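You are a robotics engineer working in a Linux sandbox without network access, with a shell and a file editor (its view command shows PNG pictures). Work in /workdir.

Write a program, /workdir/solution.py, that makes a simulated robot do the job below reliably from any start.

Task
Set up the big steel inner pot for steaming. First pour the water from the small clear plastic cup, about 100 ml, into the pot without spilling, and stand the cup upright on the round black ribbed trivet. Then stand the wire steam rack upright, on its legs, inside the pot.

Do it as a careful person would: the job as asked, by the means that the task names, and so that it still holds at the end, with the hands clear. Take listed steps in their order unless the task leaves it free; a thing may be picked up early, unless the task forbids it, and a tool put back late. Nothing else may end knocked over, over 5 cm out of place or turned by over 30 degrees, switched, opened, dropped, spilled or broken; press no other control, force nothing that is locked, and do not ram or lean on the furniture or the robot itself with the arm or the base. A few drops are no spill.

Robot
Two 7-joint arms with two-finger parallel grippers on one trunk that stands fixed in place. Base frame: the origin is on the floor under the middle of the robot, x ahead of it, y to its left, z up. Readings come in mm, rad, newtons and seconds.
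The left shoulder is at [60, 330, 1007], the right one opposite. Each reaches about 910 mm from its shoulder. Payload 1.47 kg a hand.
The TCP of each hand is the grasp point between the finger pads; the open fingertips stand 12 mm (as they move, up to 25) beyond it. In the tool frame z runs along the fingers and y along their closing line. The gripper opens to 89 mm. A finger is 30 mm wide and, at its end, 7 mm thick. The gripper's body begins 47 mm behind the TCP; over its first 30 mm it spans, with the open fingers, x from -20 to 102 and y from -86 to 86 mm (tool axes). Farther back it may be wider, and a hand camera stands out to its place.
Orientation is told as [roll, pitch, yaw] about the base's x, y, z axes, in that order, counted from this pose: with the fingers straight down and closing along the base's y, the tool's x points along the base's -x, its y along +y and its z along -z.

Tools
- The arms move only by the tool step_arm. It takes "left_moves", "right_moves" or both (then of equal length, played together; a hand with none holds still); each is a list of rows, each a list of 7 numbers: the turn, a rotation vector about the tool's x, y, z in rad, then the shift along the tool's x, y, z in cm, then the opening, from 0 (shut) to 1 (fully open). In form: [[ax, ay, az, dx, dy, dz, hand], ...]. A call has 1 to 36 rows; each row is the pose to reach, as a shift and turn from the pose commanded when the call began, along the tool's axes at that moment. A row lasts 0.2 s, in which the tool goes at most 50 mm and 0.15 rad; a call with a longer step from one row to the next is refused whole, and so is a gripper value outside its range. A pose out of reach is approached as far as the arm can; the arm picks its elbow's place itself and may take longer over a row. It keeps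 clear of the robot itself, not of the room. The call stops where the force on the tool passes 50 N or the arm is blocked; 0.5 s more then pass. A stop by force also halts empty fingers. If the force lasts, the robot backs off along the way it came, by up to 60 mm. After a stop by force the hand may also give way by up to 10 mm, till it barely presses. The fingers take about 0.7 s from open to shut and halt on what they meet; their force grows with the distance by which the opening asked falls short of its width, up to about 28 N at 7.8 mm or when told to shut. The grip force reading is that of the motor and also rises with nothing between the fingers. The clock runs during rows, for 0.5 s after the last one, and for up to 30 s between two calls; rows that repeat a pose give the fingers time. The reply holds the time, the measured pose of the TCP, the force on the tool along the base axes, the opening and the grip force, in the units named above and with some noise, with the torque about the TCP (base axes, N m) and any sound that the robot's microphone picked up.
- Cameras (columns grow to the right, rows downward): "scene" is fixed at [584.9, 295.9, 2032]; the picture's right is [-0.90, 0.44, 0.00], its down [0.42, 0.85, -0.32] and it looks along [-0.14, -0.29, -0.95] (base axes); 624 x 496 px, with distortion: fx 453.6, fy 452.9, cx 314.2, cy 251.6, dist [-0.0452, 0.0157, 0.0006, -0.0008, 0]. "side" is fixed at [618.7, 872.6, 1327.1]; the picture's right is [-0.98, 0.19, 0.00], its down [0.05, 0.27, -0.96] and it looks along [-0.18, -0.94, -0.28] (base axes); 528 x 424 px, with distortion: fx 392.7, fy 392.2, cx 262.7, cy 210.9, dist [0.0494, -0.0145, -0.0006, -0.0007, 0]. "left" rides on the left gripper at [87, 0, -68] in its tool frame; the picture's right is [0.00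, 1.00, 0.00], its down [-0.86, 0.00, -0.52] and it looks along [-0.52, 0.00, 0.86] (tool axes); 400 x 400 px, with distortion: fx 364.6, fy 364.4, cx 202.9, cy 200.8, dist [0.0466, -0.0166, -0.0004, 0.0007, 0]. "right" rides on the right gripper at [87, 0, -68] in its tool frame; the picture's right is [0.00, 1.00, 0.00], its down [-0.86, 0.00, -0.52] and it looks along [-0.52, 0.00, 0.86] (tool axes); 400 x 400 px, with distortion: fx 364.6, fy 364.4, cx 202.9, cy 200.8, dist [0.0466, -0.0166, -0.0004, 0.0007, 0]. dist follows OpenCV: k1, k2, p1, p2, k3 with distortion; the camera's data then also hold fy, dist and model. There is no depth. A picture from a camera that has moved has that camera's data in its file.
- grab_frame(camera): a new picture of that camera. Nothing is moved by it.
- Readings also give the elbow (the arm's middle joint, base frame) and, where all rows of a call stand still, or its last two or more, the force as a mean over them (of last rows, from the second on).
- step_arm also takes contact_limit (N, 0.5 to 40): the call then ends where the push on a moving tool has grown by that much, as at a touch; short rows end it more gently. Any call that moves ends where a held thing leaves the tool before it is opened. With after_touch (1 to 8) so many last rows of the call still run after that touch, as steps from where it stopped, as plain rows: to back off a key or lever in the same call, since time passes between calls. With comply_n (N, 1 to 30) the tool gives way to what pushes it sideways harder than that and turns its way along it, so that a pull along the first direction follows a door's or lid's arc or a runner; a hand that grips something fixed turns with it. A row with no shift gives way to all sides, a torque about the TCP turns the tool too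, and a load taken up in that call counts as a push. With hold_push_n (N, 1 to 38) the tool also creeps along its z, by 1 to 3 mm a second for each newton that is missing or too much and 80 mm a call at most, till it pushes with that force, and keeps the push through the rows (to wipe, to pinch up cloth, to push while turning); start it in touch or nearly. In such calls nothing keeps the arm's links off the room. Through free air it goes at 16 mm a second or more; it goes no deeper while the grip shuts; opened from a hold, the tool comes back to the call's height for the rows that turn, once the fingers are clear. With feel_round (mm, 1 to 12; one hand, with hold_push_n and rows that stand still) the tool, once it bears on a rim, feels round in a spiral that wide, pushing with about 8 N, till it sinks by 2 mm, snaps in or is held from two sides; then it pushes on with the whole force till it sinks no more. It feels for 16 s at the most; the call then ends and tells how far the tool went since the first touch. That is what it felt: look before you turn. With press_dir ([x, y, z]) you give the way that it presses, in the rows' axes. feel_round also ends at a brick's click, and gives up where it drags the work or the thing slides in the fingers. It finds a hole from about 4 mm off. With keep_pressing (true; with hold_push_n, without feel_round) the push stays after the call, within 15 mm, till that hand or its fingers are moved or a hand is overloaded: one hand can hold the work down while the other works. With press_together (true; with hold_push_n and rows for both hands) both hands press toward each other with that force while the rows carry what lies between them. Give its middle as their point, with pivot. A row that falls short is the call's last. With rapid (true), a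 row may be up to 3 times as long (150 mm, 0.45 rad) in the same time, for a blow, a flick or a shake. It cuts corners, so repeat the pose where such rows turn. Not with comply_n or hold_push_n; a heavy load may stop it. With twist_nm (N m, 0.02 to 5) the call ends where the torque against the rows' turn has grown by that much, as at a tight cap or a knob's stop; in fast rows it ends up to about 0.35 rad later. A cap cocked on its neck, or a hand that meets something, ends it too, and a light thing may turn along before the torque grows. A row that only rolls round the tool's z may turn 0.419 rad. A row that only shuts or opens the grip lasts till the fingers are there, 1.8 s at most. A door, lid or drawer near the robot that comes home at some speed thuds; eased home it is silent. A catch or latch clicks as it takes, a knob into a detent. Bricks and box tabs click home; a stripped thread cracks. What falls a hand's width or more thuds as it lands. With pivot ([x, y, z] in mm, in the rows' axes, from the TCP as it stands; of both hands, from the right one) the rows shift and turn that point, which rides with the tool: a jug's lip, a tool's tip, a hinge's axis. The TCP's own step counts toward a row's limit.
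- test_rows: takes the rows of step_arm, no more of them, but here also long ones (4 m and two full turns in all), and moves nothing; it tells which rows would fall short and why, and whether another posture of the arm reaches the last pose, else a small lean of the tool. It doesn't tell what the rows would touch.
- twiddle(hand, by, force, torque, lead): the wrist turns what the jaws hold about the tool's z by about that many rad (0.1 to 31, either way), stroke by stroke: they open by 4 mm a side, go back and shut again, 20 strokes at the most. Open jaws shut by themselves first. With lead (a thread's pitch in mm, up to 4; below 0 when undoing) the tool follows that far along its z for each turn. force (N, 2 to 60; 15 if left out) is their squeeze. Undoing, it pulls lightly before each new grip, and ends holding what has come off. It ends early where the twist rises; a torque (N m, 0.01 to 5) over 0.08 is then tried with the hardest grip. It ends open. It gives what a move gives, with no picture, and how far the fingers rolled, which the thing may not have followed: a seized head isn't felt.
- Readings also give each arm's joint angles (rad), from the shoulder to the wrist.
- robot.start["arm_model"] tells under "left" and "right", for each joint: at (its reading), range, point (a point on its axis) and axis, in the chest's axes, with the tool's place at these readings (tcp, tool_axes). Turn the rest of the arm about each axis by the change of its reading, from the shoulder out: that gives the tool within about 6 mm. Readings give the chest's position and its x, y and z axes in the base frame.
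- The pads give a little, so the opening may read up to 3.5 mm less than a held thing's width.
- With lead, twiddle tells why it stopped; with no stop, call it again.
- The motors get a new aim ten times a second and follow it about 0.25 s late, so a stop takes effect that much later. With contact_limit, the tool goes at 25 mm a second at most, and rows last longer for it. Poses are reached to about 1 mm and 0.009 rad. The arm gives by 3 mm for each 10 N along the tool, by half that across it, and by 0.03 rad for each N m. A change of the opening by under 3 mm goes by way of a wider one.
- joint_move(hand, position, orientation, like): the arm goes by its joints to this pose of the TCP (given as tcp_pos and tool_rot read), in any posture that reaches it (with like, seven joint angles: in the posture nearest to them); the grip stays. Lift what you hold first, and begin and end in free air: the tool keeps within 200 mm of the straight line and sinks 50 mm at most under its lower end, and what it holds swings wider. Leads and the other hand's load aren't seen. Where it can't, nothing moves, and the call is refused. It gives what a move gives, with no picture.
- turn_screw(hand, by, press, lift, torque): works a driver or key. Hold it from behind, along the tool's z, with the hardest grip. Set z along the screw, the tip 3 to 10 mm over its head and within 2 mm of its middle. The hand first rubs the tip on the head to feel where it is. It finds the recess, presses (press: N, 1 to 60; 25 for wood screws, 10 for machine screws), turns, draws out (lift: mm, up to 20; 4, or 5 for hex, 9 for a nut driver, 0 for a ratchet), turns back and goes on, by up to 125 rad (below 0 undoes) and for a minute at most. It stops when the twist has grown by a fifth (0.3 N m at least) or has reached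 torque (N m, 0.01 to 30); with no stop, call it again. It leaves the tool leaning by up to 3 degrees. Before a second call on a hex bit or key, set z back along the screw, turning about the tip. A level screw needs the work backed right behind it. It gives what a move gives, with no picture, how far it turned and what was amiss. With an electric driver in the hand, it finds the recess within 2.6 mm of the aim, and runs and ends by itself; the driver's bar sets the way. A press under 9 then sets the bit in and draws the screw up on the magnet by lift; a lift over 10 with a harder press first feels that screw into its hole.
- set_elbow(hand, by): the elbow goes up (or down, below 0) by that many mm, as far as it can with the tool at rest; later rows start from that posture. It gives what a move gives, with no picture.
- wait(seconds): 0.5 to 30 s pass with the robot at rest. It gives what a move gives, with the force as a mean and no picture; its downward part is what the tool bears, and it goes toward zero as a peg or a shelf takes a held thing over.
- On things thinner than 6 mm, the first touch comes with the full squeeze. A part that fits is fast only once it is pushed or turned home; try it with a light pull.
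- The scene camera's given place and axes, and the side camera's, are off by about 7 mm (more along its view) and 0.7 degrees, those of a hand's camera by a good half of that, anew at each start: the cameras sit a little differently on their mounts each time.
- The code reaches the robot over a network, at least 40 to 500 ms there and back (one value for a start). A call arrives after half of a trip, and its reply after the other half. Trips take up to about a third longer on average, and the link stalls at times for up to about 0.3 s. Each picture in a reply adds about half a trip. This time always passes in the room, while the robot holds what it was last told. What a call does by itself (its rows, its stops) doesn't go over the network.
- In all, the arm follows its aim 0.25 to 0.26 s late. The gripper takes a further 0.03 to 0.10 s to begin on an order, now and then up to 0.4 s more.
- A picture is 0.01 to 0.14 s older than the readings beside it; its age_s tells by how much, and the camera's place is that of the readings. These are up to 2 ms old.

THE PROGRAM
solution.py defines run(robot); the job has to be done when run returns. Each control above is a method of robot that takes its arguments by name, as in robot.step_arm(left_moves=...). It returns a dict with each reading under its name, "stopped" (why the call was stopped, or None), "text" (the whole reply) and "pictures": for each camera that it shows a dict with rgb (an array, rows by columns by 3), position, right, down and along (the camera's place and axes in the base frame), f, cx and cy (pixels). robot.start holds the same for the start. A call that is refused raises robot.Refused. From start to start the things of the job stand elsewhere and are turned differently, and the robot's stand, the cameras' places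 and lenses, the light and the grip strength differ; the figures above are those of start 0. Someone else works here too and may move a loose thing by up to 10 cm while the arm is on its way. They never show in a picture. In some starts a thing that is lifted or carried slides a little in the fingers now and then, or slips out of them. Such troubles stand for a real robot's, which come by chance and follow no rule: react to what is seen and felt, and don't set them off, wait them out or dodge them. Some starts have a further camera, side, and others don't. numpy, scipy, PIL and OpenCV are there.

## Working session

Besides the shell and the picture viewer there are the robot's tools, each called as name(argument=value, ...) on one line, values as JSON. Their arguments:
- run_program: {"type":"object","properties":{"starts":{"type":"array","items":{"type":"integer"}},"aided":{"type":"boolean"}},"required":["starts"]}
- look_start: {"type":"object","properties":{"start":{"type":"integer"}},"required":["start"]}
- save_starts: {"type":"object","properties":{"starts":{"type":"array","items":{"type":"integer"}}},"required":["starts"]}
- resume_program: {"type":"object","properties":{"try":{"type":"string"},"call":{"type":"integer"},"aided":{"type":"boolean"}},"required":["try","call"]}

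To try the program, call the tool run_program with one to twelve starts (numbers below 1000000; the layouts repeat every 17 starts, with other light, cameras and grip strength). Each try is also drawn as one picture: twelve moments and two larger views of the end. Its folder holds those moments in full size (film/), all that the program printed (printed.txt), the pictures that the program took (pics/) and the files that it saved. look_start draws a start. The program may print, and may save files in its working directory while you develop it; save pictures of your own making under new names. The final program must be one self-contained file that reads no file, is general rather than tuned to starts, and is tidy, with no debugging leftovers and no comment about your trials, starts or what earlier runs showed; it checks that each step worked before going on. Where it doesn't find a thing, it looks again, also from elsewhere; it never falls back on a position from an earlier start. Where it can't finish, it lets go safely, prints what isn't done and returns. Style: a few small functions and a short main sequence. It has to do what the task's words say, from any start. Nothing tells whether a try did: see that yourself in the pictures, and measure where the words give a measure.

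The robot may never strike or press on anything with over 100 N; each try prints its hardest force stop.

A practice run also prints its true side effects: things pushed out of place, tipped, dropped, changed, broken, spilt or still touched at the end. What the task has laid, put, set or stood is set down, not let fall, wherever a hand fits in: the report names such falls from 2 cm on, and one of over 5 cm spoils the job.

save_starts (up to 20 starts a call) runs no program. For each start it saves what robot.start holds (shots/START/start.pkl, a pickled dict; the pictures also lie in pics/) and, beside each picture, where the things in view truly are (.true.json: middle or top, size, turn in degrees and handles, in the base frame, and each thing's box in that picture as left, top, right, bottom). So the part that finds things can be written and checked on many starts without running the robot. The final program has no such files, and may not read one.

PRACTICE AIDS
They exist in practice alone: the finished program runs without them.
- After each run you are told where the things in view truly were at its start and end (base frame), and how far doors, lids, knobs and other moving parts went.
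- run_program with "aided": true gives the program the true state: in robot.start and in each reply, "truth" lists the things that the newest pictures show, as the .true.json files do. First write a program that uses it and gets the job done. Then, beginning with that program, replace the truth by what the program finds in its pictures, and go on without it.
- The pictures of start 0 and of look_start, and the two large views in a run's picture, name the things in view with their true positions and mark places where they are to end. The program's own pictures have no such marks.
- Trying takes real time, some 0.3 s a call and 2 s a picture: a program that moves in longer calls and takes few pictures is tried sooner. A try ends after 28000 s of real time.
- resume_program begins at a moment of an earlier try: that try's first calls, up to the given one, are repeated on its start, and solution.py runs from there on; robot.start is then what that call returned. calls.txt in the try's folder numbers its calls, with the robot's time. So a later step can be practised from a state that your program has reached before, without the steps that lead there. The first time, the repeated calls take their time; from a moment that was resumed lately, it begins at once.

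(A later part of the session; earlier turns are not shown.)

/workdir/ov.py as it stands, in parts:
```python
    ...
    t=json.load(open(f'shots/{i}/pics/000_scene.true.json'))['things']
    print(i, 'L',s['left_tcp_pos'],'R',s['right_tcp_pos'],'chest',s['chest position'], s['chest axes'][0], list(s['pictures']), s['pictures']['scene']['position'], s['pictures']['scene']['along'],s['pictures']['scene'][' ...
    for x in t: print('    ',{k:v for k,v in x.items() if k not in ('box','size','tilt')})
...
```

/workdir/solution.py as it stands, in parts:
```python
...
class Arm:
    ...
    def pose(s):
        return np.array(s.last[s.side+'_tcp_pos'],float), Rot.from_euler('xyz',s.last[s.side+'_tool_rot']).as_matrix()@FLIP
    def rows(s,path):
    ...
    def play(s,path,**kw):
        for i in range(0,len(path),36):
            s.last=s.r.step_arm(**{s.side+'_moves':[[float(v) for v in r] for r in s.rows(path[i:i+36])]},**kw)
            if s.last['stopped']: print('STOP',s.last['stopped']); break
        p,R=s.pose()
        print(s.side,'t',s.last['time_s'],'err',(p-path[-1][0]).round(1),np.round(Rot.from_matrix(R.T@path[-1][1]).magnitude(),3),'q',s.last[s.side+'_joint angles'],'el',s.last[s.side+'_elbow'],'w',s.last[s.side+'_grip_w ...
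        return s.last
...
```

View /tmp/a.png

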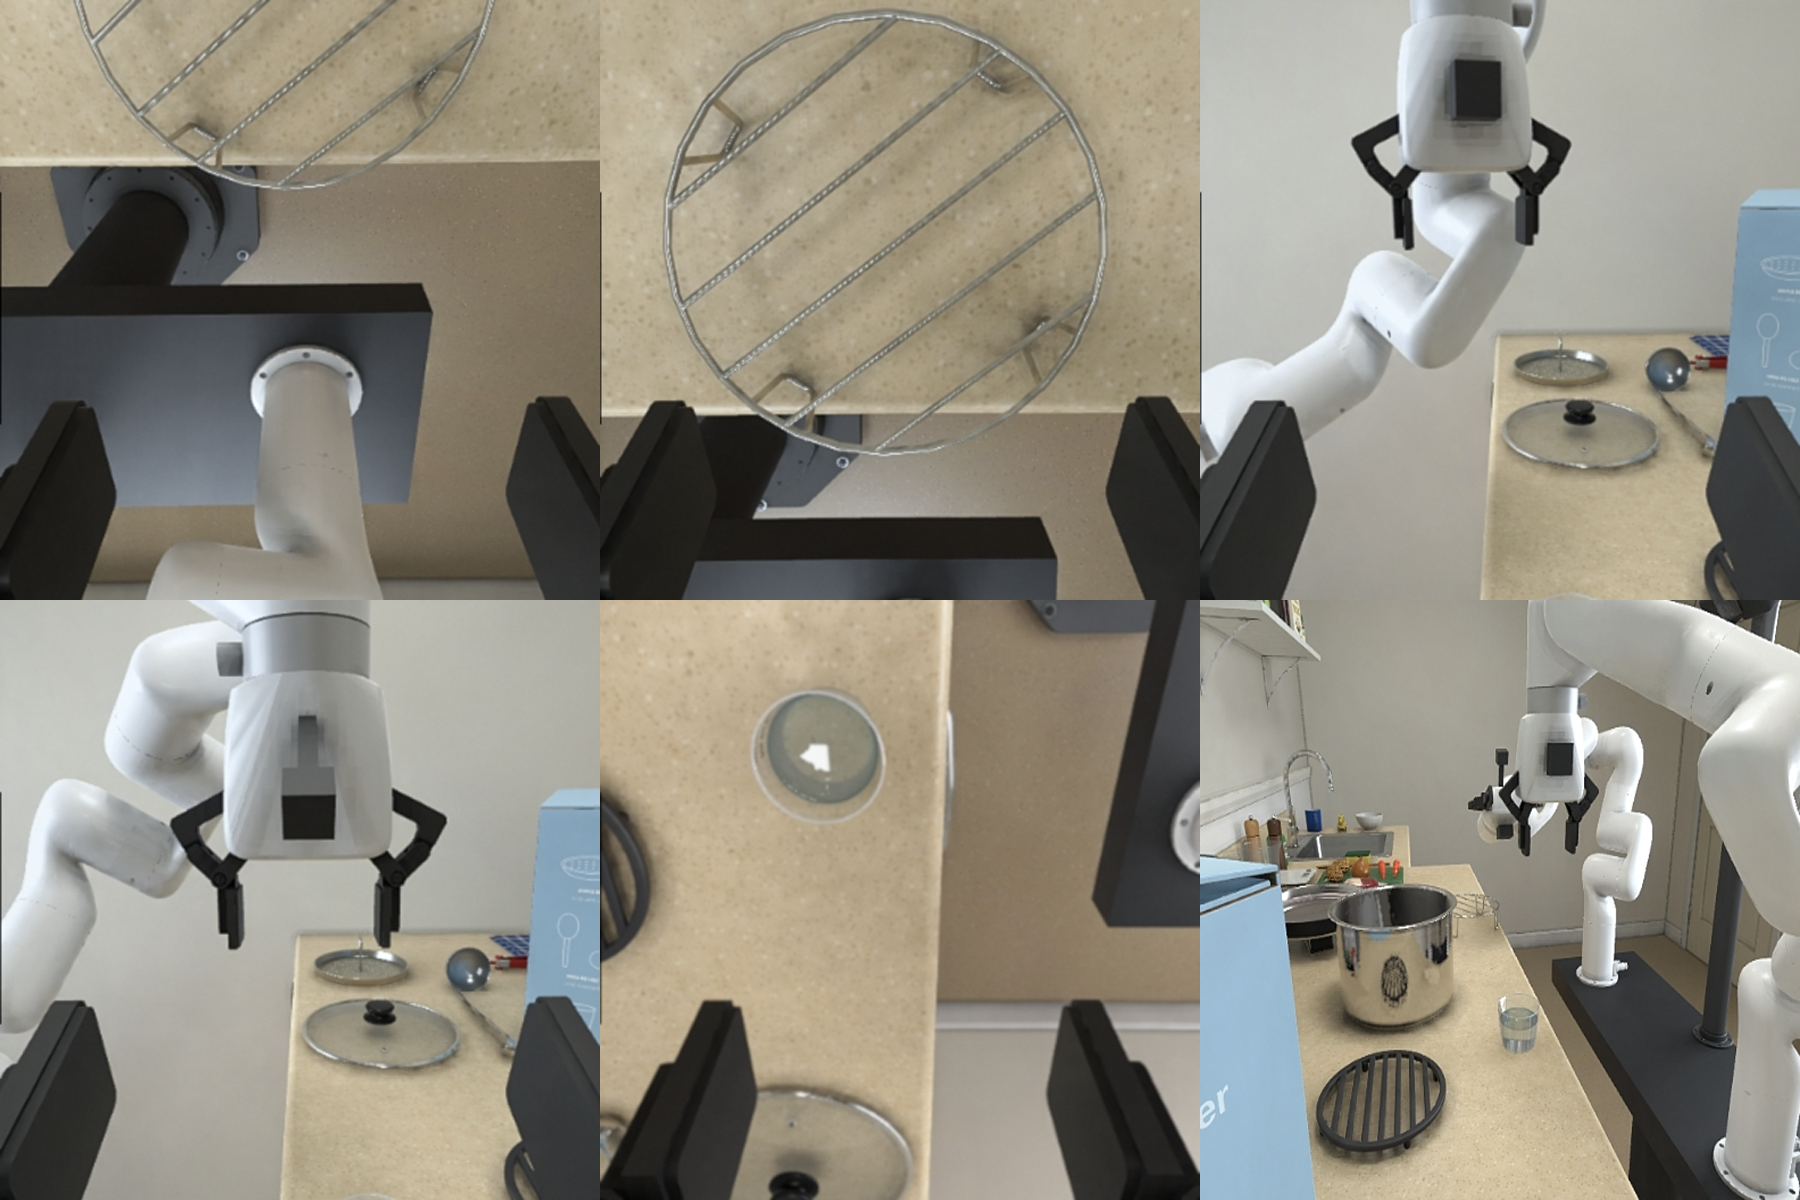

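```bash
cd /workdir; cat > dev/vis.py <<'E'
import numpy as np, cv2, json, pickle
def load(path):
    c=json.load(open(path+'.json')); c={k:(np.array(v) if isinstance(v,list) else v) for k,v in c.items()}
    c['rgb']=cv2.imread(path+'.png')[:,:,::-1].copy(); return c
def project(c,P):
    P=np.asarray(P,float); d=P-c['position']
    z=d@c['along']; x=d@c['right']/z; y=d@c['down']/z
    k1,k2,p1,p2,k3=c['dist']; r2=x*x+y*y; g=1+k1*r2+k2*r2*r2
    return np.stack([c['f']*(x*g+2*p1*x*y+p2*(r2+2*x*x))+c['cx'], c['fy']*(y*g+p1*(r2+2*y*y)+2*p2*x*y)+c['cy']],-1)
def plane(c,o,u,v,nu,nv,s):
    a,b=np.meshgrid(np.arange(*nu,s),np.arange(*nv,s))
    P=np.array(o)+a[...,None]*np.array(u)+b[...,None]*np.array(v)
    m=project(c,P).astype(np.float32)
    return cv2.remap(c['rgb'],m[...,0],m[...,1],cv2.INTER_CUBIC)[:,:,::-1].copy()
def grid(im,nu,nv,s,step=20):
    for a in range(nu[0],nu[1],step):
        x=int((a-nu[0])/s); im[::4,x]=(0,0,255); cv2.putText(im,str(a),(x,12),0,.35,(255,0,0))
    for b in range(nv[0],nv[1],step):
        y=int((b-nv[0])/s); im[y,::4]=(0,0,255); cv2.putText(im,str(b),(0,y+10),0,.35,(255,0,0))
    return im
E
python3 -c "
import sys; sys.path.insert(0,'dev')
from vis import *
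ims=[]
for i in [5,9]:
    s=pickle.load(open(f'shots/{i}/start.pkl','rb'))
    c=s['pictures']['side']; print(c['position'], s['left_tcp_pos'])
    ims.append(grid(plane(c,s['left_tcp_pos'],[-1,0,0],[0,0,-1],(-120,140),(-240,40),.4),(-120,140),(-240,40),.4))
c=load('runs/002_start0/pics/021_right')
ims.append(grid(plane(c,[400,200,1200],[1,0,0],[0,0,-1],(-120,120),(-240,40),.4),(-120,120),(-240,40),.4))
cv2.imwrite('/tmp/a.png',np.hstack(ims))
c=load('runs/002_start0/pics/013_right')
a=np.radians(127);u=[np.cos(a),np.sin(a),0];v=[np.sin(a),-np.cos(a),0]
i1=grid(plane(c,[465,-321,957],u,v,(-100,100),(-100,100),.25),(-100,100),(-100,100),.25,10)
c=load('runs/002_start0/pics/025_side');print(c['position'])
i2=grid(plane(c,[650,20,910],[-1,0,0],[0,0,-1],(-130,130),(-220,40),.325),(-130,130),(-220,40),.325,10)
cv2.imwrite('/tmp/b.png',np.hstack([i1,i2[:800]]))
"
```

```text
[ 245.5  809.9 1484.6] [281.8, 152.2, 1282.9]
[ 451.3  803.8 1447.1] [289.4, 137.1, 1283.1]
[ 618.7  872.6 1327.1]
```

View /tmp/a.png

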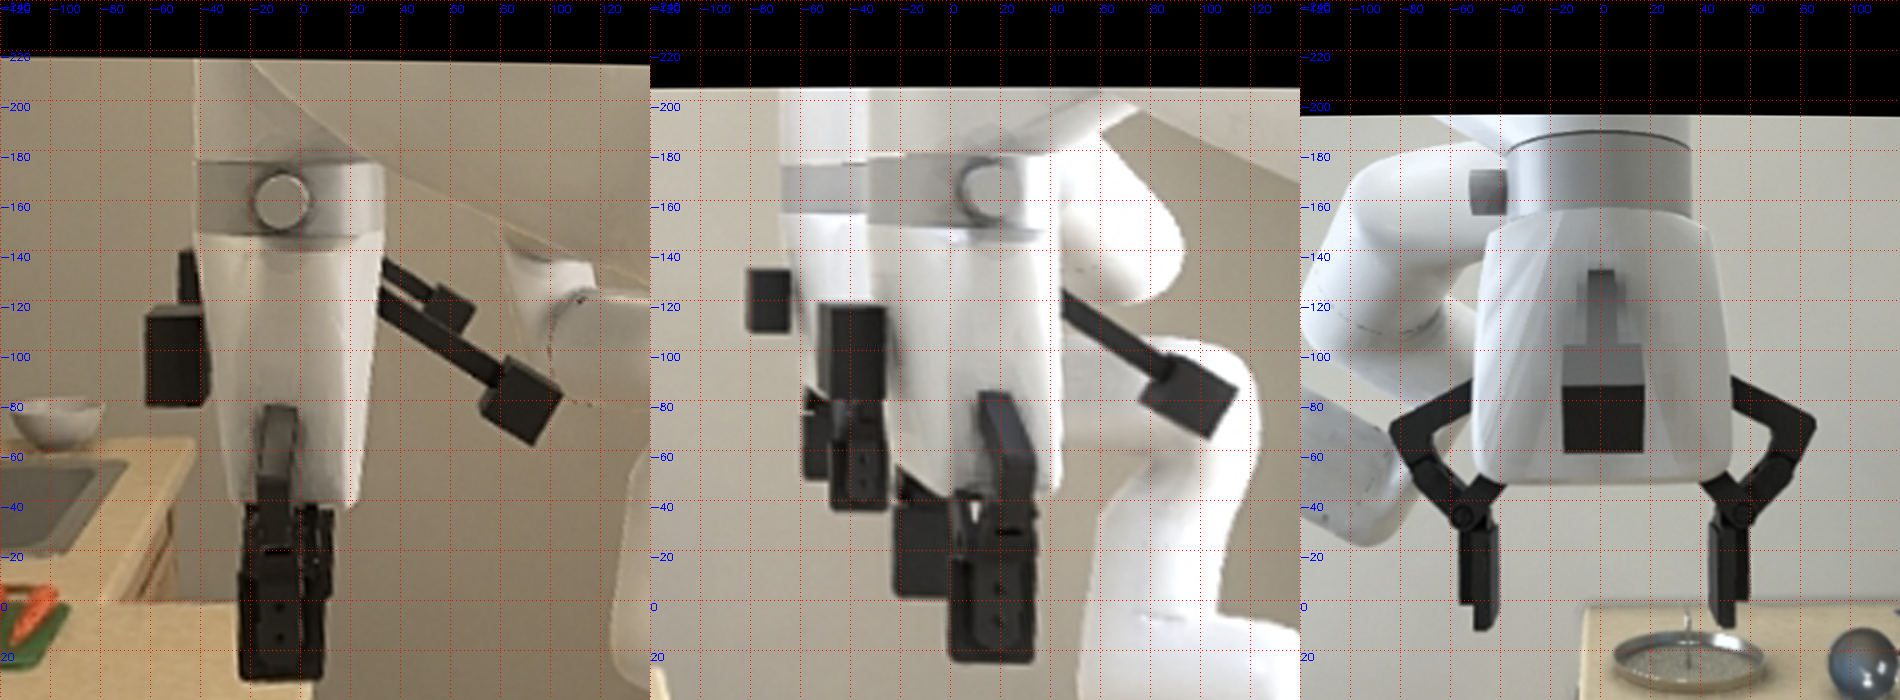

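View /tmp/b.png

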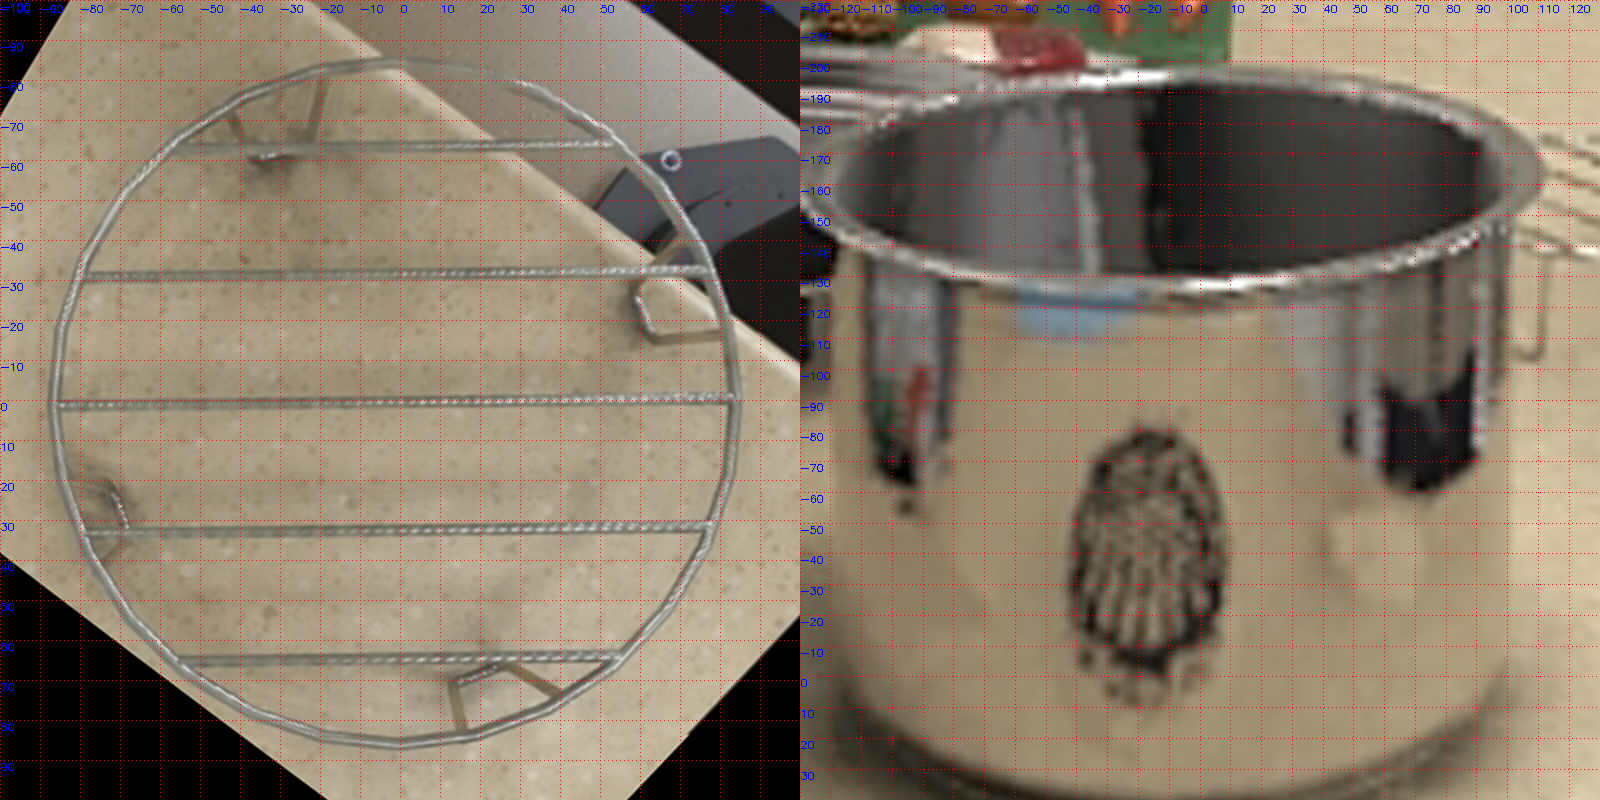

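```bash
cd /workdir; python3 -c "
import pickle,numpy as np
for i in range(20):
    s=pickle.load(open(f'shots/{i}/start.pkl','rb'))
    o=[]
    for h,y in(('left',330),('right',-330)):
        p=s[h+'_tcp_pos']; b=np.degrees(np.arctan2(p[1]-y,p[0]-60))
        o+= [s[h+'_joint angles'], round(b), round(np.hypot(p[1]-y,p[0]-60)), s[h+'_tool_rot']]
    print(i,*o)
"
cat > dev/aided.py <<'E'
import numpy as np, cv2, pickle
from scipy.spatial.transform import Rotation as Rot
FLIP=np.diag([-1.,1,-1])
def wrap(a): return (a+180)%360-180
def heading(a): return np.array([np.cos(np.radians(a)),np.sin(np.radians(a)),0.])
def axes(az, lean):
    return Rot.from_euler('zyz',[180,-lean,az],degrees=True).as_matrix()@FLIP
def reach(z,lean):
    s,c=np.sin(np.radians(lean)),np.cos(np.radians(lean))
    return np.sqrt(max(640**2-(z+247*c-76*s-1007)**2,0))+247*s+76*c
class Arm:
    def __init__(s,robot,side):
        s.r=robot; s.side=side; s.last=robot.start; s.grip=1.
        s.sh=np.array(robot.start['arm_model'][side]['point'][0])+robot.start['chest position']
    def pose(s):
        return np.array(s.last[s.side+'_tcp_pos'],float), Rot.from_euler('xyz',s.last[s.side+'_tool_rot']).as_matrix()@FLIP
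    def polar(s,p):
        d=np.asarray(p)[:2]-s.sh[:2]; return np.degrees(np.arctan2(d[1],d[0])),np.hypot(*d)
    def key(s,p,lean,twist=0.): return np.array([*s.polar(p),p[2],lean,twist])
    def here(s):
        p,R=s.pose(); az=np.degrees(np.arctan2(R[0,1],-R[1,1]))
        return s.key(p,np.degrees(np.arctan2(R[2,0],-R[2,2])),wrap(az-s.polar(p)[0]))
    def frame(s,k):
        p=s.sh+k[1]*heading(k[0]); p[2]=k[2]
        return p,axes(k[0]+k[4],k[3])
    def rows(s,keys):
        p0,R0=s.pose()
        return [[float(v) for v in (*Rot.from_matrix(R0.T@R).as_rotvec(),*(R0.T@(p-p0)/10),s.grip)] for p,R in map(s.frame,keys)]
    def path(s,keys,mm,deg):
        K=np.array([s.here(),*keys]); d=np.diff(K,axis=0)
        cost=np.maximum(np.sqrt((np.radians(d[:,0])*np.maximum(K[1:,1],K[:-1,1]))**2+d[:,1]**2+d[:,2]**2)/mm,np.hypot(d[:,3],d[:,0]+d[:,4])/deg)
        T=np.r_[0,np.cumsum(cost+1e-6)]; n=int(T[-1])+3
        v=np.minimum(np.minimum(np.arange(1,n+1),np.arange(n,0,-1))/3,1) 
        u=np.cumsum(v)/v.sum()*T[-1]
        return np.array([np.interp(u,T,c) for c in K.T]).T
    def go(s,*keys,mm=40,deg=7,**kw):
        P=s.path(keys,mm,deg)
        for i in range(0,len(P),36):
            s.last=s.r.step_arm(**{s.side+'_moves':s.rows(P[i:i+36])},**kw)
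            if s.last['stopped']: print('STOP',s.last['stopped']); break
            for k in s.last:
                if 'reach' in k or 'sound' in k or 'heard' in k: print('   ',k,s.last[k])
        s.log(P[-1]); return s.last
    def log(s,k):
        l=s.last;h=s.side
        print(h,'t',l['time_s'],'key',k.round(0),'err',(s.here()-k).round(1),'q',np.round(l[h+'_joint angles'],2),'w',l[h+'_grip_width'],l[h+'_gripper_force'],'F',l[h+'_ft_force'])
        note(l)
    def set(s,g):
        s.grip=g; k=s.here(); s.last=s.r.step_arm(**{s.side+'_moves':[[0,0,0,0,0,0,g]]}); s.log(k)
    def weigh(s,t=2):
        s.last=s.r.wait(seconds=t); print('   mean',s.last[s.side+'_mean force'],s.last[s.side+'_ft_torque'])
T={}
def note(r):
    for t in r.get('truth',[]):
        if 'centre' in t and t['name'] in('rice cup','inner pot','trivet','steam rack'):
            o=T.get(t['name'])
            if o and (np.abs(np.subtract(o['centre'],t['centre'])).max()>1 or o['tilt']!=t['tilt']): print('      >',t['name'],t['centre'],t['yaw'],t['tilt'])
            T[t['name']]=t
SHOTS=[]
def shot(robot,tag,*cams):
    for c in cams:
        r=robot.grab_frame(camera=c); note(r)
        SHOTS.append((tag,c,r['pictures'][c],dict(T),{h:(a.pose(),a.last[h+'_grip_width']) for h,a in ARMS.items()}))
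ARMS={}
def at(name,z): return np.array([*T[name]['centre'][:2],z])
def run(robot):
    try: main(robot)
    finally: pickle.dump(SHOTS,open('shots.pkl','wb'))
def park(a): a.go(np.array([np.sign(a.sh[1])*75,280,1300,0,0]))
def main(robot):
    note(robot.start)
    arms=[Arm(robot,'left'),Arm(robot,'right')]; ARMS.update({a.side:a for a in arms})
    for a in arms: park(a)
    shot(robot,'parked','scene')
    a=min(arms,key=lambda a:max(a.polar(at('rice cup',0))[1]+60,a.polar(at('trivet',0))[1],a.polar(at('inner pot',0))[1]-60))
    G=8
    k=a.key(at('rice cup',1200),25); k[1]=max(k[1]-30,280); a.go(k); shot(robot,'cup1',a.side)
    k=a.key(at('rice cup',1050),20); a.go(k); shot(robot,'cup2',a.side)
    k=a.key(at('rice cup',1000),G); a.go(k); shot(robot,'cup3',a.side)
    k=a.key(at('rice cup',948),G); a.go(k,contact_limit=4); shot(robot,'cup4',a.side)
    a.weigh()
    a.set(0); shot(robot,'cup5',a.side)
    k[2]+=25; a.go(k,mm=10); a.weigh(); shot(robot,'cup6',a.side)
    k[2]=1160; a.go(k,mm=20); shot(robot,'cup7',a.side,'scene')
    k=a.key(at('inner pot',1160),G); k[1]=min(k[1]-40,reach(1160,G)); a.go(k,mm=20,deg=4); shot(robot,'pour0',a.side,'scene')
    b,r=a.polar(at('inner pot',0))
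    def pk(t):
        s,c=np.sin(np.radians(t)),np.cos(np.radians(t))
        z=1075+np.interp(t,[0,15,35,60,80,100],[70,65,50,55,80,115])
        return np.array([b,min(r+np.interp(t,[30,95],[35,5]),reach(z,t+G)),z,t+G,0])
    a.go(pk(15),mm=20,deg=4); shot(robot,'pour1',a.side,'scene')
    a.go(*[pk(t) for t in range(20,61,5)],mm=20,deg=2); shot(robot,'pour2',a.side,*(['side'] if 'side' in robot.start['pictures'] else []))
    a.go(*[pk(t) for t in range(65,101,5)],mm=20,deg=2); a.weigh(); shot(robot,'pour3',a.side,*(['side'] if 'side' in robot.start['pictures'] else []))
    a.go(*[pk(t) for t in range(95,14,-10)],k); a.weigh(); shot(robot,'pour4',a.side,'scene')
    k=a.key(at('trivet',1160),G); k[1]=min(k[1],reach(1160,G)); a.go(k); shot(robot,'triv0',a.side,'scene')
    k=a.key(at('trivet',1000),G); a.go(k); shot(robot,'triv1',a.side,'scene')
    k=a.key(at('trivet',955),G); a.go(k,mm=3,contact_limit=2)
    a.set(1); k[2]=1020; a.go(k); shot(robot,'triv2',a.side)
    k[2]=1200; k[1]-=100; k[3]=40; a.go(k); shot(robot,'triv3',a.side); park(a); shot(robot,'parked2','scene')
    a=min(arms,key=lambda a:max(a.polar(at('steam rack',0))[1]+60,a.polar(at('inner pot',0))[1]))
    G=15
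    k=a.key(at('steam rack',1200),25); k[1]=max(k[1]-30,280); a.go(k); shot(robot,'rack1',a.side)
    a.set(82/89)
    def rk(z,lean):
        k=a.key(at('steam rack',z),lean); k[4]=(T['steam rack']['yaw']-k[0]+90)%180-90; return k
    a.go(rk(1100,G)); shot(robot,'rack2',a.side)
    a.go(rk(1005,G)); shot(robot,'rack3',a.side)
    k=rk(958,G); a.go(k,contact_limit=4); shot(robot,'rack4',a.side)
    a.weigh(); a.set(0); shot(robot,'rack5',a.side)
    k[2]+=25; a.go(k,mm=10); a.weigh(); shot(robot,'rack6',a.side)
    k[2]=1200; a.go(k,mm=25)
    k=a.key(at('inner pot',1260),45); k[1]=min(k[1]-20,reach(1260,45)); a.go(k,mm=25,deg=5); shot(robot,'pot0',a.side,'scene')
    b,r=a.polar(at('inner pot',0))
    def ik(z):
        lean=G
        while reach(z,lean)<r and lean<50: lean+=1
        return np.array([b,r,z,lean,0])
    a.go(ik(1180),mm=25,deg=5); shot(robot,'pot1',a.side,'scene')
    a.go(*[ik(z) for z in range(1160,950,-10)],mm=5,contact_limit=3); shot(robot,'pot2',a.side)
    a.set(82/89)
    a.go(*[ik(z) for z in range(980,1181,20)],mm=20); shot(robot,'pot3',a.side)
    a.go(k); shot(robot,'pot4',a.side); park(a); shot(robot,'end','scene')
E
cp dev/aided.py solution.py
python3 -c "
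import sys; sys.path.insert(0,'dev')
from aided import *
R=axes(30,20);print(R, np.degrees(np.arctan2(R[0,1],-R[1,1])),np.degrees(np.arctan2(R[2,0],-R[2,2])))"
```

```text
0 [0.777, -0.276, -0.038, 1.367, -0.012, 2.049, -2.407] -41 315 [0.0, 0.0, 0.0] [0.468, -0.054, 0.293, 1.033, 0.021, 2.159, -2.368] 45 355 [0.002, 0.0, -0.004]
1 [1.049, -0.396, -0.223, 1.454, -0.098, 2.073, -2.346] -38 280 [0.0, 0.0, 0.0] [0.822, -0.328, -0.08, 1.41, -0.03, 2.058, -2.409] 40 299 [0.0, 0.0, 0.0]
2 [1.021, -0.592, -0.157, 1.363, -0.124, 2.361, -2.34] -29 153 [0.0, 0.0, 0.0] [0.859, 0.29, 0.168, 0.686, -0.058, 2.168, -2.154] 55 449 [0.0, 0.0, 0.0]
3 [0.862, -0.316, -0.103, 1.4, -0.037, 2.056, -2.395] -40 303 [0.0, 0.0, 0.0] [0.7, -0.243, 0.03, 1.337, 0.007, 2.047, -2.41] 42 326 [0.0, 0.0, 0.0]
4 [0.73, -0.12, 0.021, 1.107, 0.003, 2.155, -2.388] -43 336 [0.0, 0.0, 0.0] [0.812, -0.312, -0.07, 1.398, -0.024, 2.054, -2.409] 40 304 [0.0, 0.0, 0.0]
5 [0.965, -0.377, -0.175, 1.445, -0.073, 2.068, -2.374] -39 284 [0.0, 0.0, 0.0] [0.808, -0.23, -0.045, 1.328, -0.012, 2.046, -2.382] 43 330 [0.0, 0.0, 0.0]
6 [0.702, -0.101, 0.093, 1.196, 0.01, 2.047, -2.342] -46 368 [0.0, 0.0, 0.0] [1.391, -0.45, -0.553, 1.407, -0.269, 2.108, -2.398] 24 295 [0.0, 0.0, 0.0]
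7 [0.651, 0.182, 0.077, 0.843, -0.016, 2.117, -2.423] -41 433 [0.0, 0.0, 0.0] [1.307, -0.452, -0.508, 1.424, -0.25, 2.107, -2.428] 23 288 [0.0, 0.0, 0.0]
8 [-1.375, -0.344, -0.11, 1.421, -0.042, 2.061, 1.642] 89 294 [0.0, 0.0, 0.0] [0.958, 0.393, 0.044, 0.517, -0.021, 2.234, -2.155] 56 459 [0.0, 0.0, 0.0]
9 [0.773, -0.323, -0.049, 1.408, -0.016, 2.056, -2.421] -40 300 [-0.001, 0.0, 0.001] [0.876, -0.358, -0.119, 1.433, -0.047, 2.063, -2.4] 39 290 [0.0, 0.0, 0.0]
10 [0.883, -0.372, -0.124, 1.445, -0.052, 2.065, -2.4] -39 285 [0.0, 0.0, 0.0] [0.716, -0.159, 0.052, 1.255, 0.009, 2.044, -2.37] 45 351 [0.0, 0.0, 0.0]
11 [0.892, -0.349, -0.127, 1.426, -0.051, 2.061, -2.393] -39 293 [0.0, -0.002, 0.0] [0.756, -0.213, -0.04, 1.171, -0.009, 2.183, -2.429] 40 301 [0.002, 0.0, -0.002]
12 [0.62, -0.101, 0.166, 1.194, 0.021, 2.046, -2.349] -46 369 [-0.002, 0.0, 0.0] [1.021, -0.401, -0.209, 1.276, -0.106, 2.255, -2.382] 35 233 [0.0, -0.002, 0.0]
13 [0.869, -0.332, -0.11, 1.414, -0.042, 2.058, -2.396] -40 298 [0.002, 0.0, 0.0] [0.785, -0.312, -0.054, 1.398, -0.019, 2.054, -2.416] 40 304 [0.0, 0.0, 0.0]
14 [0.759, -0.276, -0.026, 1.37, -0.005, 2.049, -2.41] -41 315 [-0.001, 0.002, 0.0] [1.059, -0.349, -0.396, 1.391, -0.15, 2.068, -2.529] 25 305 [0.0, 0.0, 0.0]
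15 [0.757, -0.234, -0.033, 1.241, -0.009, 2.135, -2.421] -41 308 [0.0, 0.0, 0.0] [0.719, -0.117, 0.068, 1.213, 0.009, 2.046, -2.349] 46 363 [0.0, 0.0, 0.0]
16 [0.785, -0.216, -0.054, 1.201, -0.014, 2.157, -2.417] -41 307 [0.0, 0.0, 0.0] [0.716, -0.18, 0.044, 1.278, 0.009, 2.044, -2.379] 44 345 [0.0, 0.0, 0.0]
17 [0.841, -0.269, -0.11, 1.211, -0.037, 2.197, -2.428] -38 281 [0.0, 0.0, 0.0] [0.682, -0.271, 0.03, 1.363, 0.009, 2.049, -2.426] 42 317 [0.0, 0.0, 0.0]
18 [0.648, -0.237, 0.07, 1.332, 0.017, 2.046, -2.419] -43 328 [0.0, 0.0, 0.0] [0.684, -0.19, 0.063, 1.288, 0.014, 2.044, -2.389] 44 342 [0.0, 0.0, 0.0]
19 [-1.059, -0.654, 0.307, 1.573, 0.229, 2.189, 2.463] 15 206 [0.0, 0.0, 0.0] [0.817, 0.183, 0.148, 0.843, -0.031, 2.117, -2.196] 53 433 [0.0, 0.0, 0.0]
[[ 8.13797681e-01  5.00000000e-01  2.96198133e-01]
 [ 4.69846310e-01 -8.66025404e-01  1.71010072e-01]
 [ 3.42020143e-01 -2.77555756e-17 -9.39692621e-01]] 29.999999999999993 20.0
```

run_program(starts=[0], aided=true)

```text
start 0: the program ran to its end; ended at 164 s after 84 calls; force stops 0; side effects: steam rack tipped; steam rack was dropped, not set down; steam rack was let fall 10 cm into its place; picture: runs/003_start0/film.png
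truly, at the start (base frame, mm): rice cup middle [446.0, 200.0, 940.0], turned 62.0 degrees; inner pot middle [650.0, 20.0, 992.0], turned -90.0 degrees; trivet middle [670.0, 290.0, 919.0], turned -90.0 degrees; steam rack middle [465.0, -321.0, 935.0], turned 127.0 degrees; inner pot top [650.0, 20.0, 914.0], turned -90.0 degrees
truly, at the end (base frame, mm): rice cup middle [670.0, 290.0, 958.0], turned 74.0 degrees; inner pot middle [650.0, 20.0, 992.0], turned -90.0 degrees; trivet middle [670.0, 290.0, 919.0], turned -90.0 degrees; steam rack middle [647.0, 22.0, 939.0], turned -24.0 degrees; inner pot top [650.0, 20.0, 914.0], turned -90.0 degrees
truly, parts that move: top drawer unit drawer slides from 0 (shut) to 475 (open) mm: 0 at the start, 0 to 0 on the way, 0 at the end; second drawer unit drawer slides from 0 (shut) to 475 (open) mm: 0 at the start, 0 to 0 on the way, 0 at the end; plus key slides from 0 (shut) to 2 (open) mm: -0 at the start, -0 to -0 on the way, -0 at the end; minus key slides from 0 (shut) to 2 (open) mm: -0 at the start, -0 to -0 on the way, -0 at the end; steam key slides from 0 (shut) to 2 (open) mm: -0 at the start, -0 to -0 on the way, -0 at the end; meat key slides from 0 (shut) to 2 (open) mm: -0 at the start, -0 to -0 on the way, -0 at the end; rice key slides from 0 (shut) to 2 (open) mm: -0 at the start, -0 to -0 on the way, -0 at the end; warm key slides from 0 (shut) to 2 (open) mm: -0 at the start, -0 to -0 on the way, -0 at the end
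ies on the row's line, as far along as the tool got
right t 118.4 key [ -9. 444. 958.  15. -44.] err [  4.1 -13.3  19.8   0.1  -4.1] q [-0.43 -0.27  0.4   2.33 -0.13  0.91  0.96] w 82.4 0.9 F [0.3, -0.7, 3.1]
      > steam rack [501.0, -407.0, 935.0] 128.0 0
   mean [-0.41, -0.1, 3.71] [-0.11, 0.17, 0.0]
right t 123.2 key [ -5. 430. 978.  15. -48.] err [ 0.  -0.7 -2.4  0.1 -0.1] q [-0.43 -0.28  0.4   2.34 -0.12  0.89  0.96] w 37.3 27.9 F [-0.4, 1.0, -1.3]
      > steam rack [498.0, -409.0, 936.0] 127.0 0
right t 125.8 key [ -9. 444. 983.  15. -44.] err [-0.1 -0.5  0.3  0.   0.1] q [-0.46 -0.24  0.35  2.29 -0.14  0.9   0.89] w 36.8 28.1 F [-0.9, 0.3, -1.2]
      > steam rack [507.0, -443.0, 945.0] 127.0 0
   mean [-0.08, -0.05, -1.06] [0.09, 0.03, -0.05]
right t 132.2 key [  -9.  444. 1200.   15.  -44.] err [ 0.1  1.5 -0.6 -0.2 -0.1] q [-0.44 -0.2   0.33  1.63 -0.13  1.52  0.8 ] w 36.8 27.5 F [0.3, -0.1, -1.2]
      > steam rack [509.0, -442.0, 1161.0] 127.0 0
right t 137.6 key [  31.  666. 1260.   45.    0.] err [ 0.  -1.2 -1.5  0.1  0.1] q [-0.03  0.19  0.66  1.37 -0.2   0.83  0.1 ] w 36.8 28.3 F [0.5, 0.3, -1.3]
      > steam rack [685.0, 22.0, 1244.0] -149.0 30
      > steam rack [685.0, 22.0, 1245.0] -149.0 31
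right t 140.9 key [  31.  686. 1180.   23.    0.] err [-0.  -0.3  0.3 -0.3  0.2] q [ 0.26  0.65  0.63  0.72 -0.43  1.46  0.14] w 36.8 27.8 F [-0.2, -0.3, -0.1]
      > steam rack [695.0, 28.0, 1147.0] -149.0 8
STOP stopped in row 12 (right hand): the force on the tool changed by as much as was asked; the commanded pose now lies on the row's line, as far along as the tool got
right t 145.3 key [ 31. 686. 960.  15.   0.] err [  0.    0.3 175.    2.7  -0.4] q [ 0.27  0.68  0.61  0.77 -0.42  1.47  0.15] w 36.8 27.8 F [-0.5, 0.3, -1.0]
      > steam rack [693.0, 26.0, 1098.0] -149.0 3
right t 147.3 key [  31.  686. 1135.   18.   -0.] err [ 0.  -0.1  0.3 -0.5  0. ] q [ 0.28  0.7   0.6   0.73 -0.43  1.5   0.15] w 82.4 0.0 F [0.0, 0.0, 0.4]
      > steam rack [647.0, 22.0, 939.0] -24.0 180
right t 152.1 key [  31.  686. 1180.   23.    0.] err [-0.   0.1  0.7  0.1  0.1] q [ 0.27  0.62  0.57  0.75 -0.38  1.43  0.13] w 82.4 0.1 F [-0.2, 0.5, -0.4]
right t 154.8 key [  31.  666. 1260.   45.    0.] err [-0.1  0.1 -0.7  0.   0. ] q [-0.07  0.2   0.71  1.36 -0.21  0.84  0.12] w 82.4 0.0 F [0.9, -0.3, 0.3]
right t 163.2 key [ -75.  280. 1300.    0.    0.] err [-0.   0.   0.9 -0.2  0. ] q [-0.96 -0.34 -0.21  1.34 -0.08  2.13  0.1 ] w 82.4 0.1 F [-0.6, -0.7, 0.1]
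```

```bash
cd /workdir; cat runs/003_start0/printed.txt | cut -c1-220 | head -90; ls runs/003_start0; cat > dev/sheet.py <<'E'
import pickle,sys,cv2,numpy as np,glob
S=pickle.load(open(glob.glob(f'runs/{sys.argv[1]}*/shots.pkl')[0],'rb'))
sel=sys.argv[2] if len(sys.argv)>2 else 'hand'
tags=sys.argv[3:]
ims=[]
for tag,c,p,T,A in S:
    if sel!='all' and (c in('left','right'))!=(sel=='hand'): continue
    if tags and not any(tag.startswith(t) for t in tags): continue
    m=p['rgb'][:,:,::-1]; m=cv2.resize(m,(320,320) if sel=='hand' else (480,380),interpolation=cv2.INTER_AREA).copy()
    cv2.putText(m,tag,(3,18),0,.6,(0,0,255),2); ims.append(m)
n=6 if sel=='hand' else 4
while len(ims)%n: ims.append(ims[0]*0)
cv2.imwrite('/tmp/a.png',np.vstack([np.hstack(ims[i:i+n]) for i in range(0,len(ims),n)]))
E
python3 dev/sheet.py 003 fixed; mv /tmp/a.png /tmp/b.png; python3 dev/sheet.py 003
```

```text
left t 9.4 key [  75.  280. 1300.    0.    0.] err [ 0.1 -0.1 -0.1  0.1 -0.3] q [-0.44 -0.42 -0.48  1.34 -0.23  2.16  0.28] w 88.6 0.1 F [0.9, 0.0, -0.2]
right t 19.0 key [ -75.  280. 1300.    0.    0.] err [-0.   1.1  0.3 -0.1 -0.1] q [-0.62 -0.38 -0.4   1.34 -0.18  2.15  0.22] w 89.0 0.1 F [-0.2, -0.5, -0.5]
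left t 23.9 key [ -19.  377. 1200.   25.    0.] err [ 0.1 -0.7 -2.2 -0.2  0.2] q [ 0.2  -0.62  0.08  2.08  0.07  1.25 -0.06] w 88.6 0.0 F [0.2, 0.5, -0.3]
left t 26.5 key [ -19.  407. 1050.   20.    0.] err [-0.   0.1  0.1 -0.  -0.1] q [ 0.2  -0.52  0.1   2.4   0.08  0.91 -0.06] w 88.6 0.1 F [-0.5, 0.2, 0.3]
left t 28.8 key [ -19.  407. 1000.    8.    0.] err [-0.   0.7  0.9  0.  -0.2] q [ 0.19 -0.34  0.12  2.32  0.05  1.02 -0.04] w 88.6 0.0 F [-0.2, -0.5, -0.3]
left t 32.2 key [-19. 407. 948.   8.   0.] err [ 0.1 -0.4 -0.2 -0.1 -0.2] q [ 0.19 -0.29  0.13  2.43  0.05  0.86 -0.04] w 88.6 0.0 F [-0.8, -0.9, -0.4]
   mean [-0.08, 0.09, -0.08] [-0.03, -0.03, 0.03]
left t 37.3 key [-19. 407. 948.   8.  -0.] err [-0.  -0.1  0.  -0.  -0. ] q [ 0.19 -0.29  0.13  2.43  0.05  0.86 -0.04] w 69.1 25.9 F [1.0, 1.0, 0.1]
left t 39.7 key [-19. 407. 973.   8.   0.] err [-0.   0.4 -0.3 -0.   0.3] q [ 0.19 -0.31  0.13  2.38  0.05  0.93 -0.03] w 68.5 25.0 F [0.4, -0.1, -1.0]
      > rice cup [447.0, 200.0, 965.0] 60.0 0
   mean [-0.03, 0.0, -1.14] [-0.04, -0.02, 0.01]
left t 46.3 key [ -19.  407. 1160.    8.    0.] err [-0.1 -0.1 -0.5 -0.1 -0.1] q [ 0.18 -0.32  0.11  1.84  0.04  1.48 -0.04] w 67.7 26.1 F [1.1, 0.3, -1.4]
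      > rice cup [446.0, 198.0, 1149.0] 59.0 2
left t 51.0 key [ -28.  619. 1160.    8.    0.] err [0.2 0.4 0.8 0.1 0.1] q [ 0.38  0.57  0.22  0.73 -0.13  1.71  0.05] w 67.7 25.9 F [0.4, -1.3, -1.0]
      > rice cup [610.0, 42.0, 1151.0] 50.0 2
left t 54.3 key [ -28.  701. 1140.   23.    0.] err [-0.   0.3 -0.5 -0.3 -0.1] q [ 0.37  0.59  0.22  0.88 -0.14  1.29  0.05] w 67.7 26.6 F [0.7, -0.1, -1.9]
      > rice cup [684.0, 0.0, 1130.0] 50.0 15
left t 61.2 key [ -28.  687. 1130.   68.    0.] err [ 0.  -0.4  0.2  0.1 -0. ] q [ 0.57  0.19 -0.14  1.99 -0.26 -0.23  0.25] w 67.7 25.7 F [-0.2, 0.3, -0.2]
      > rice cup [676.0, 5.0, 1126.0] 55.0 60
left t 67.4 key [ -28.  671. 1190.  108.    0.] err [-0.  -0.5  0.   0.2  0.2] q [ 0.7   0.47 -0.27  1.96  0.02 -1.17  0.12] w 67.7 25.7 F [0.4, 0.5, -0.4]
      > rice cup [662.0, 12.0, 1193.0] 63.0 101
   mean [-0.01, 0.09, -0.06] [0.0, 0.02, -0.01]
left t 75.7 key [ -28.  619. 1160.    8.    0.] err [ 0.1  0.2 -0.6 -0.  -0.3] q [ 0.3   0.59  0.39  0.73 -0.23  1.72  0.08] w 66.0 25.2 F [0.1, 0.8, 0.9]
      > rice cup [608.0, 43.0, 1161.0] 50.0 1
   mean [-0.02, -0.01, -0.08] [0.01, 0.01, -0.01]
left t 82.2 key [  -4.  611. 1160.    8.    0.] err [-0.  -0.9  0.4  0.   0.1] q [-0.07  0.5   0.25  0.84 -0.14  1.67  0.06] w 66.0 24.6 F [-0.1, -0.7, -0.6]
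      > rice cup [668.0, 290.0, 1162.0] 74.0 1
left t 85.5 key [  -4.  611. 1000.    8.    0.] err [ 0.  -0.2  1.4  0.2  0.1] q [-0.13  0.36  0.24  1.52 -0.1   1.13  0.06] w 66.0 24.8 F [-0.2, -0.1, -0.6]
      > rice cup [669.0, 290.0, 1003.0] 74.0 1
STOP stopped in row 18 (left hand): the force on the tool changed by as much as was asked; the commanded pose now lies on the row's line, as far along as the tool got
left t 91.4 key [ -4. 611. 955.   8.   0.] err [-0.   0.3  1.4 -0.3  0.1] q [-0.17  0.4   0.28  1.6  -0.13  1.02  0.08] w 66.0 24.9 F [0.5, 1.0, 1.3]
      > rice cup [670.0, 290.0, 958.0] 74.0 0
left t 92.6 key [ -4. 611. 956.   8.   0.] err [0. 0. 0. 0. 0.] q [-0.17  0.4   0.28  1.6  -0.13  1.02  0.08] w 88.7 0.0 F [-0.4, 0.2, 0.3]
left t 94.2 key [  -4.  611. 1020.    8.    0.] err [-0.  -0.2 -0.5  0.3 -0.3] q [-0.17  0.36  0.29  1.48 -0.11  1.18  0.06] w 88.7 0.1 F [0.5, 0.4, -0.2]
left t 97.2 key [  -4.  511. 1200.   40.    0.] err [ 0.1  0.6 -0.3 -0.5  0. ] q [-0.2  -0.36  0.22  2.03  0.14  0.78 -0.1 ] w 88.7 0.0 F [-0.4, 0.2, -0.2]
left t 102.8 key [  75.  280. 1300.    0.    0.] err [ 0.1 -0.3  0.2  0.2  0.1] q [-0.77 -0.37 -0.32  1.35 -0.13  2.13  0.17] w 88.7 0.1 F [0.5, 0.0, -0.2]
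right t 107.1 key [1.00e+00 3.75e+02 1.20e+03 2.50e+01 0.00e+00] err [ 0.  -0.   0.  -0.1 -0.1] q [-0.1  -0.63  0.07  2.08  0.07  1.25 -0.06] w 89.0 0.1 F [-0.2, 0.4, 0.3]
right t 108.8 key [ 1.00e+00  3.75e+02  1.20e+03  2.50e+01 -0.00e+00] err [-0. -0.  0.  0.  0.] q [-0.1  -0.63  0.07  2.08  0.07  1.25 -0.05] w 82.1 0.1 F [0.0, 0.4, -0.6]
right t 111.7 key [ 1.00e+00  4.05e+02  1.10e+03  1.50e+01 -5.40e+01] err [-0.   0.3 -0.9  0.2  0.4] q [-0.38 -0.41  0.43  2.08 -0.05  1.28  0.96] w 82.1 0.1 F [-0.4, -0.4, -0.3]
right t 114.0 key [ 1.000e+00  4.050e+02  1.005e+03  1.500e+01 -5.400e+01] err [ 0.1 -0.3  1.3  0.1 -0.3] q [-0.37 -0.39  0.46  2.32 -0.06  1.03  1.02] w 82.1 0.0 F [1.0, -0.4, 0.3]
      > steam rack [489.0, -381.0, 935.0] 126.0 0
      > steam rack [498.0, -402.0, 935.0] 127.0 0
STOP stopped in row 4 (right hand): the force on the tool changed by as much as was asked; the commanded pose now lies on the row's line, as far along as the tool got
right t 118.4 key [ -9. 444. 958.  15. -44.] err [  4.1 -13.3  19.8   0.1  -4.1] q [-0.43 -0.27  0.4   2.33 -0.13  0.91  0.96] w 82.4 0.9 F [0.3, -0.7, 3.1]
      > steam rack [501.0, -407.0, 935.0] 128.0 0
   mean [-0.41, -0.1, 3.71] [-0.11, 0.17, 0.0]
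right t 123.2 key [ -5. 430. 978.  15. -48.] err [ 0.  -0.7 -2.4  0.1 -0.1] q [-0.43 -0.28  0.4   2.34 -0.12  0.89  0.96] w 37.3 27.9 F [-0.4, 1.0, -1.3]
      > steam rack [498.0, -409.0, 936.0] 127.0 0
right t 125.8 key [ -9. 444. 983.  15. -44.] err [-0.1 -0.5  0.3  0.   0.1] q [-0.46 -0.24  0.35  2.29 -0.14  0.9   0.89] w 36.8 28.1 F [-0.9, 0.3, -1.2]
      > steam rack [507.0, -443.0, 945.0] 127.0 0
   mean [-0.08, -0.05, -1.06] [0.09, 0.03, -0.05]
right t 132.2 key [  -9.  444. 1200.   15.  -44.] err [ 0.1  1.5 -0.6 -0.2 -0.1] q [-0.44 -0.2   0.33  1.63 -0.13  1.52  0.8 ] w 36.8 27.5 F [0.3, -0.1, -1.2]
      > steam rack [509.0, -442.0, 1161.0] 127.0 0
right t 137.6 key [  31.  666. 1260.   45.    0.] err [ 0.  -1.2 -1.5  0.1  0.1] q [-0.03  0.19  0.66  1.37 -0.2   0.83  0.1 ] w 36.8 28.3 F [0.5, 0.3, -1.3]
      > steam rack [685.0, 22.0, 1244.0] -149.0 30
      > steam rack [685.0, 22.0, 1245.0] -149.0 31
right t 140.9 key [  31.  686. 1180.   23.    0.] err [-0.  -0.3  0.3 -0.3  0.2] q [ 0.26  0.65  0.63  0.72 -0.43  1.46  0.14] w 36.8 27.8 F [-0.2, -0.3, -0.1]
      > steam rack [695.0, 28.0, 1147.0] -149.0 8
STOP stopped in row 12 (right hand): the force on the tool changed by as much as was asked; the commanded pose now lies on the row's line, as far along as the tool got
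right t 145.3 key [ 31. 686. 960.  15.   0.] err [  0.    0.3 175.    2.7  -0.4] q [ 0.27  0.68  0.61  0.77 -0.42  1.47  0.15] w 36.8 27.8 F [-0.5, 0.3, -1.0]
      > steam rack [693.0, 26.0, 1098.0] -149.0 3
right t 147.3 key [  31.  686. 1135.   18.   -0.] err [ 0.  -0.1  0.3 -0.5  0. ] q [ 0.28  0.7   0.6   0.73 -0.43  1.5   0.15] w 82.4 0.0 F [0.0, 0.0, 0.4]
      > steam rack [647.0, 22.0, 939.0] -24.0 180
right t 152.1 key [  31.  686. 1180.   23.    0.] err [-0.   0.1  0.7  0.1  0.1] q [ 0.27  0.62  0.57  0.75 -0.38  1.43  0.13] w 82.4 0.1 F [-0.2, 0.5, -0.4]
right t 154.8 key [  31.  666. 1260.   45.    0.] err [-0.1  0.1 -0.7  0.   0. ] q [-0.07  0.2   0.71  1.36 -0.21  0.84  0.12] w 82.4 0.0 F [0.9, -0.3, 0.3]
right t 163.2 key [ -75.  280. 1300.    0.    0.] err [-0.   0.   0.9 -0.2  0. ] q [-0.96 -0.34 -0.21  1.34 -0.08  2.13  0.1 ] w 82.4 0.1 F [-0.6, -0.7, 0.1]
calls.txt
film
film.png
pics
printed.txt
shots.pkl
solution.py
```

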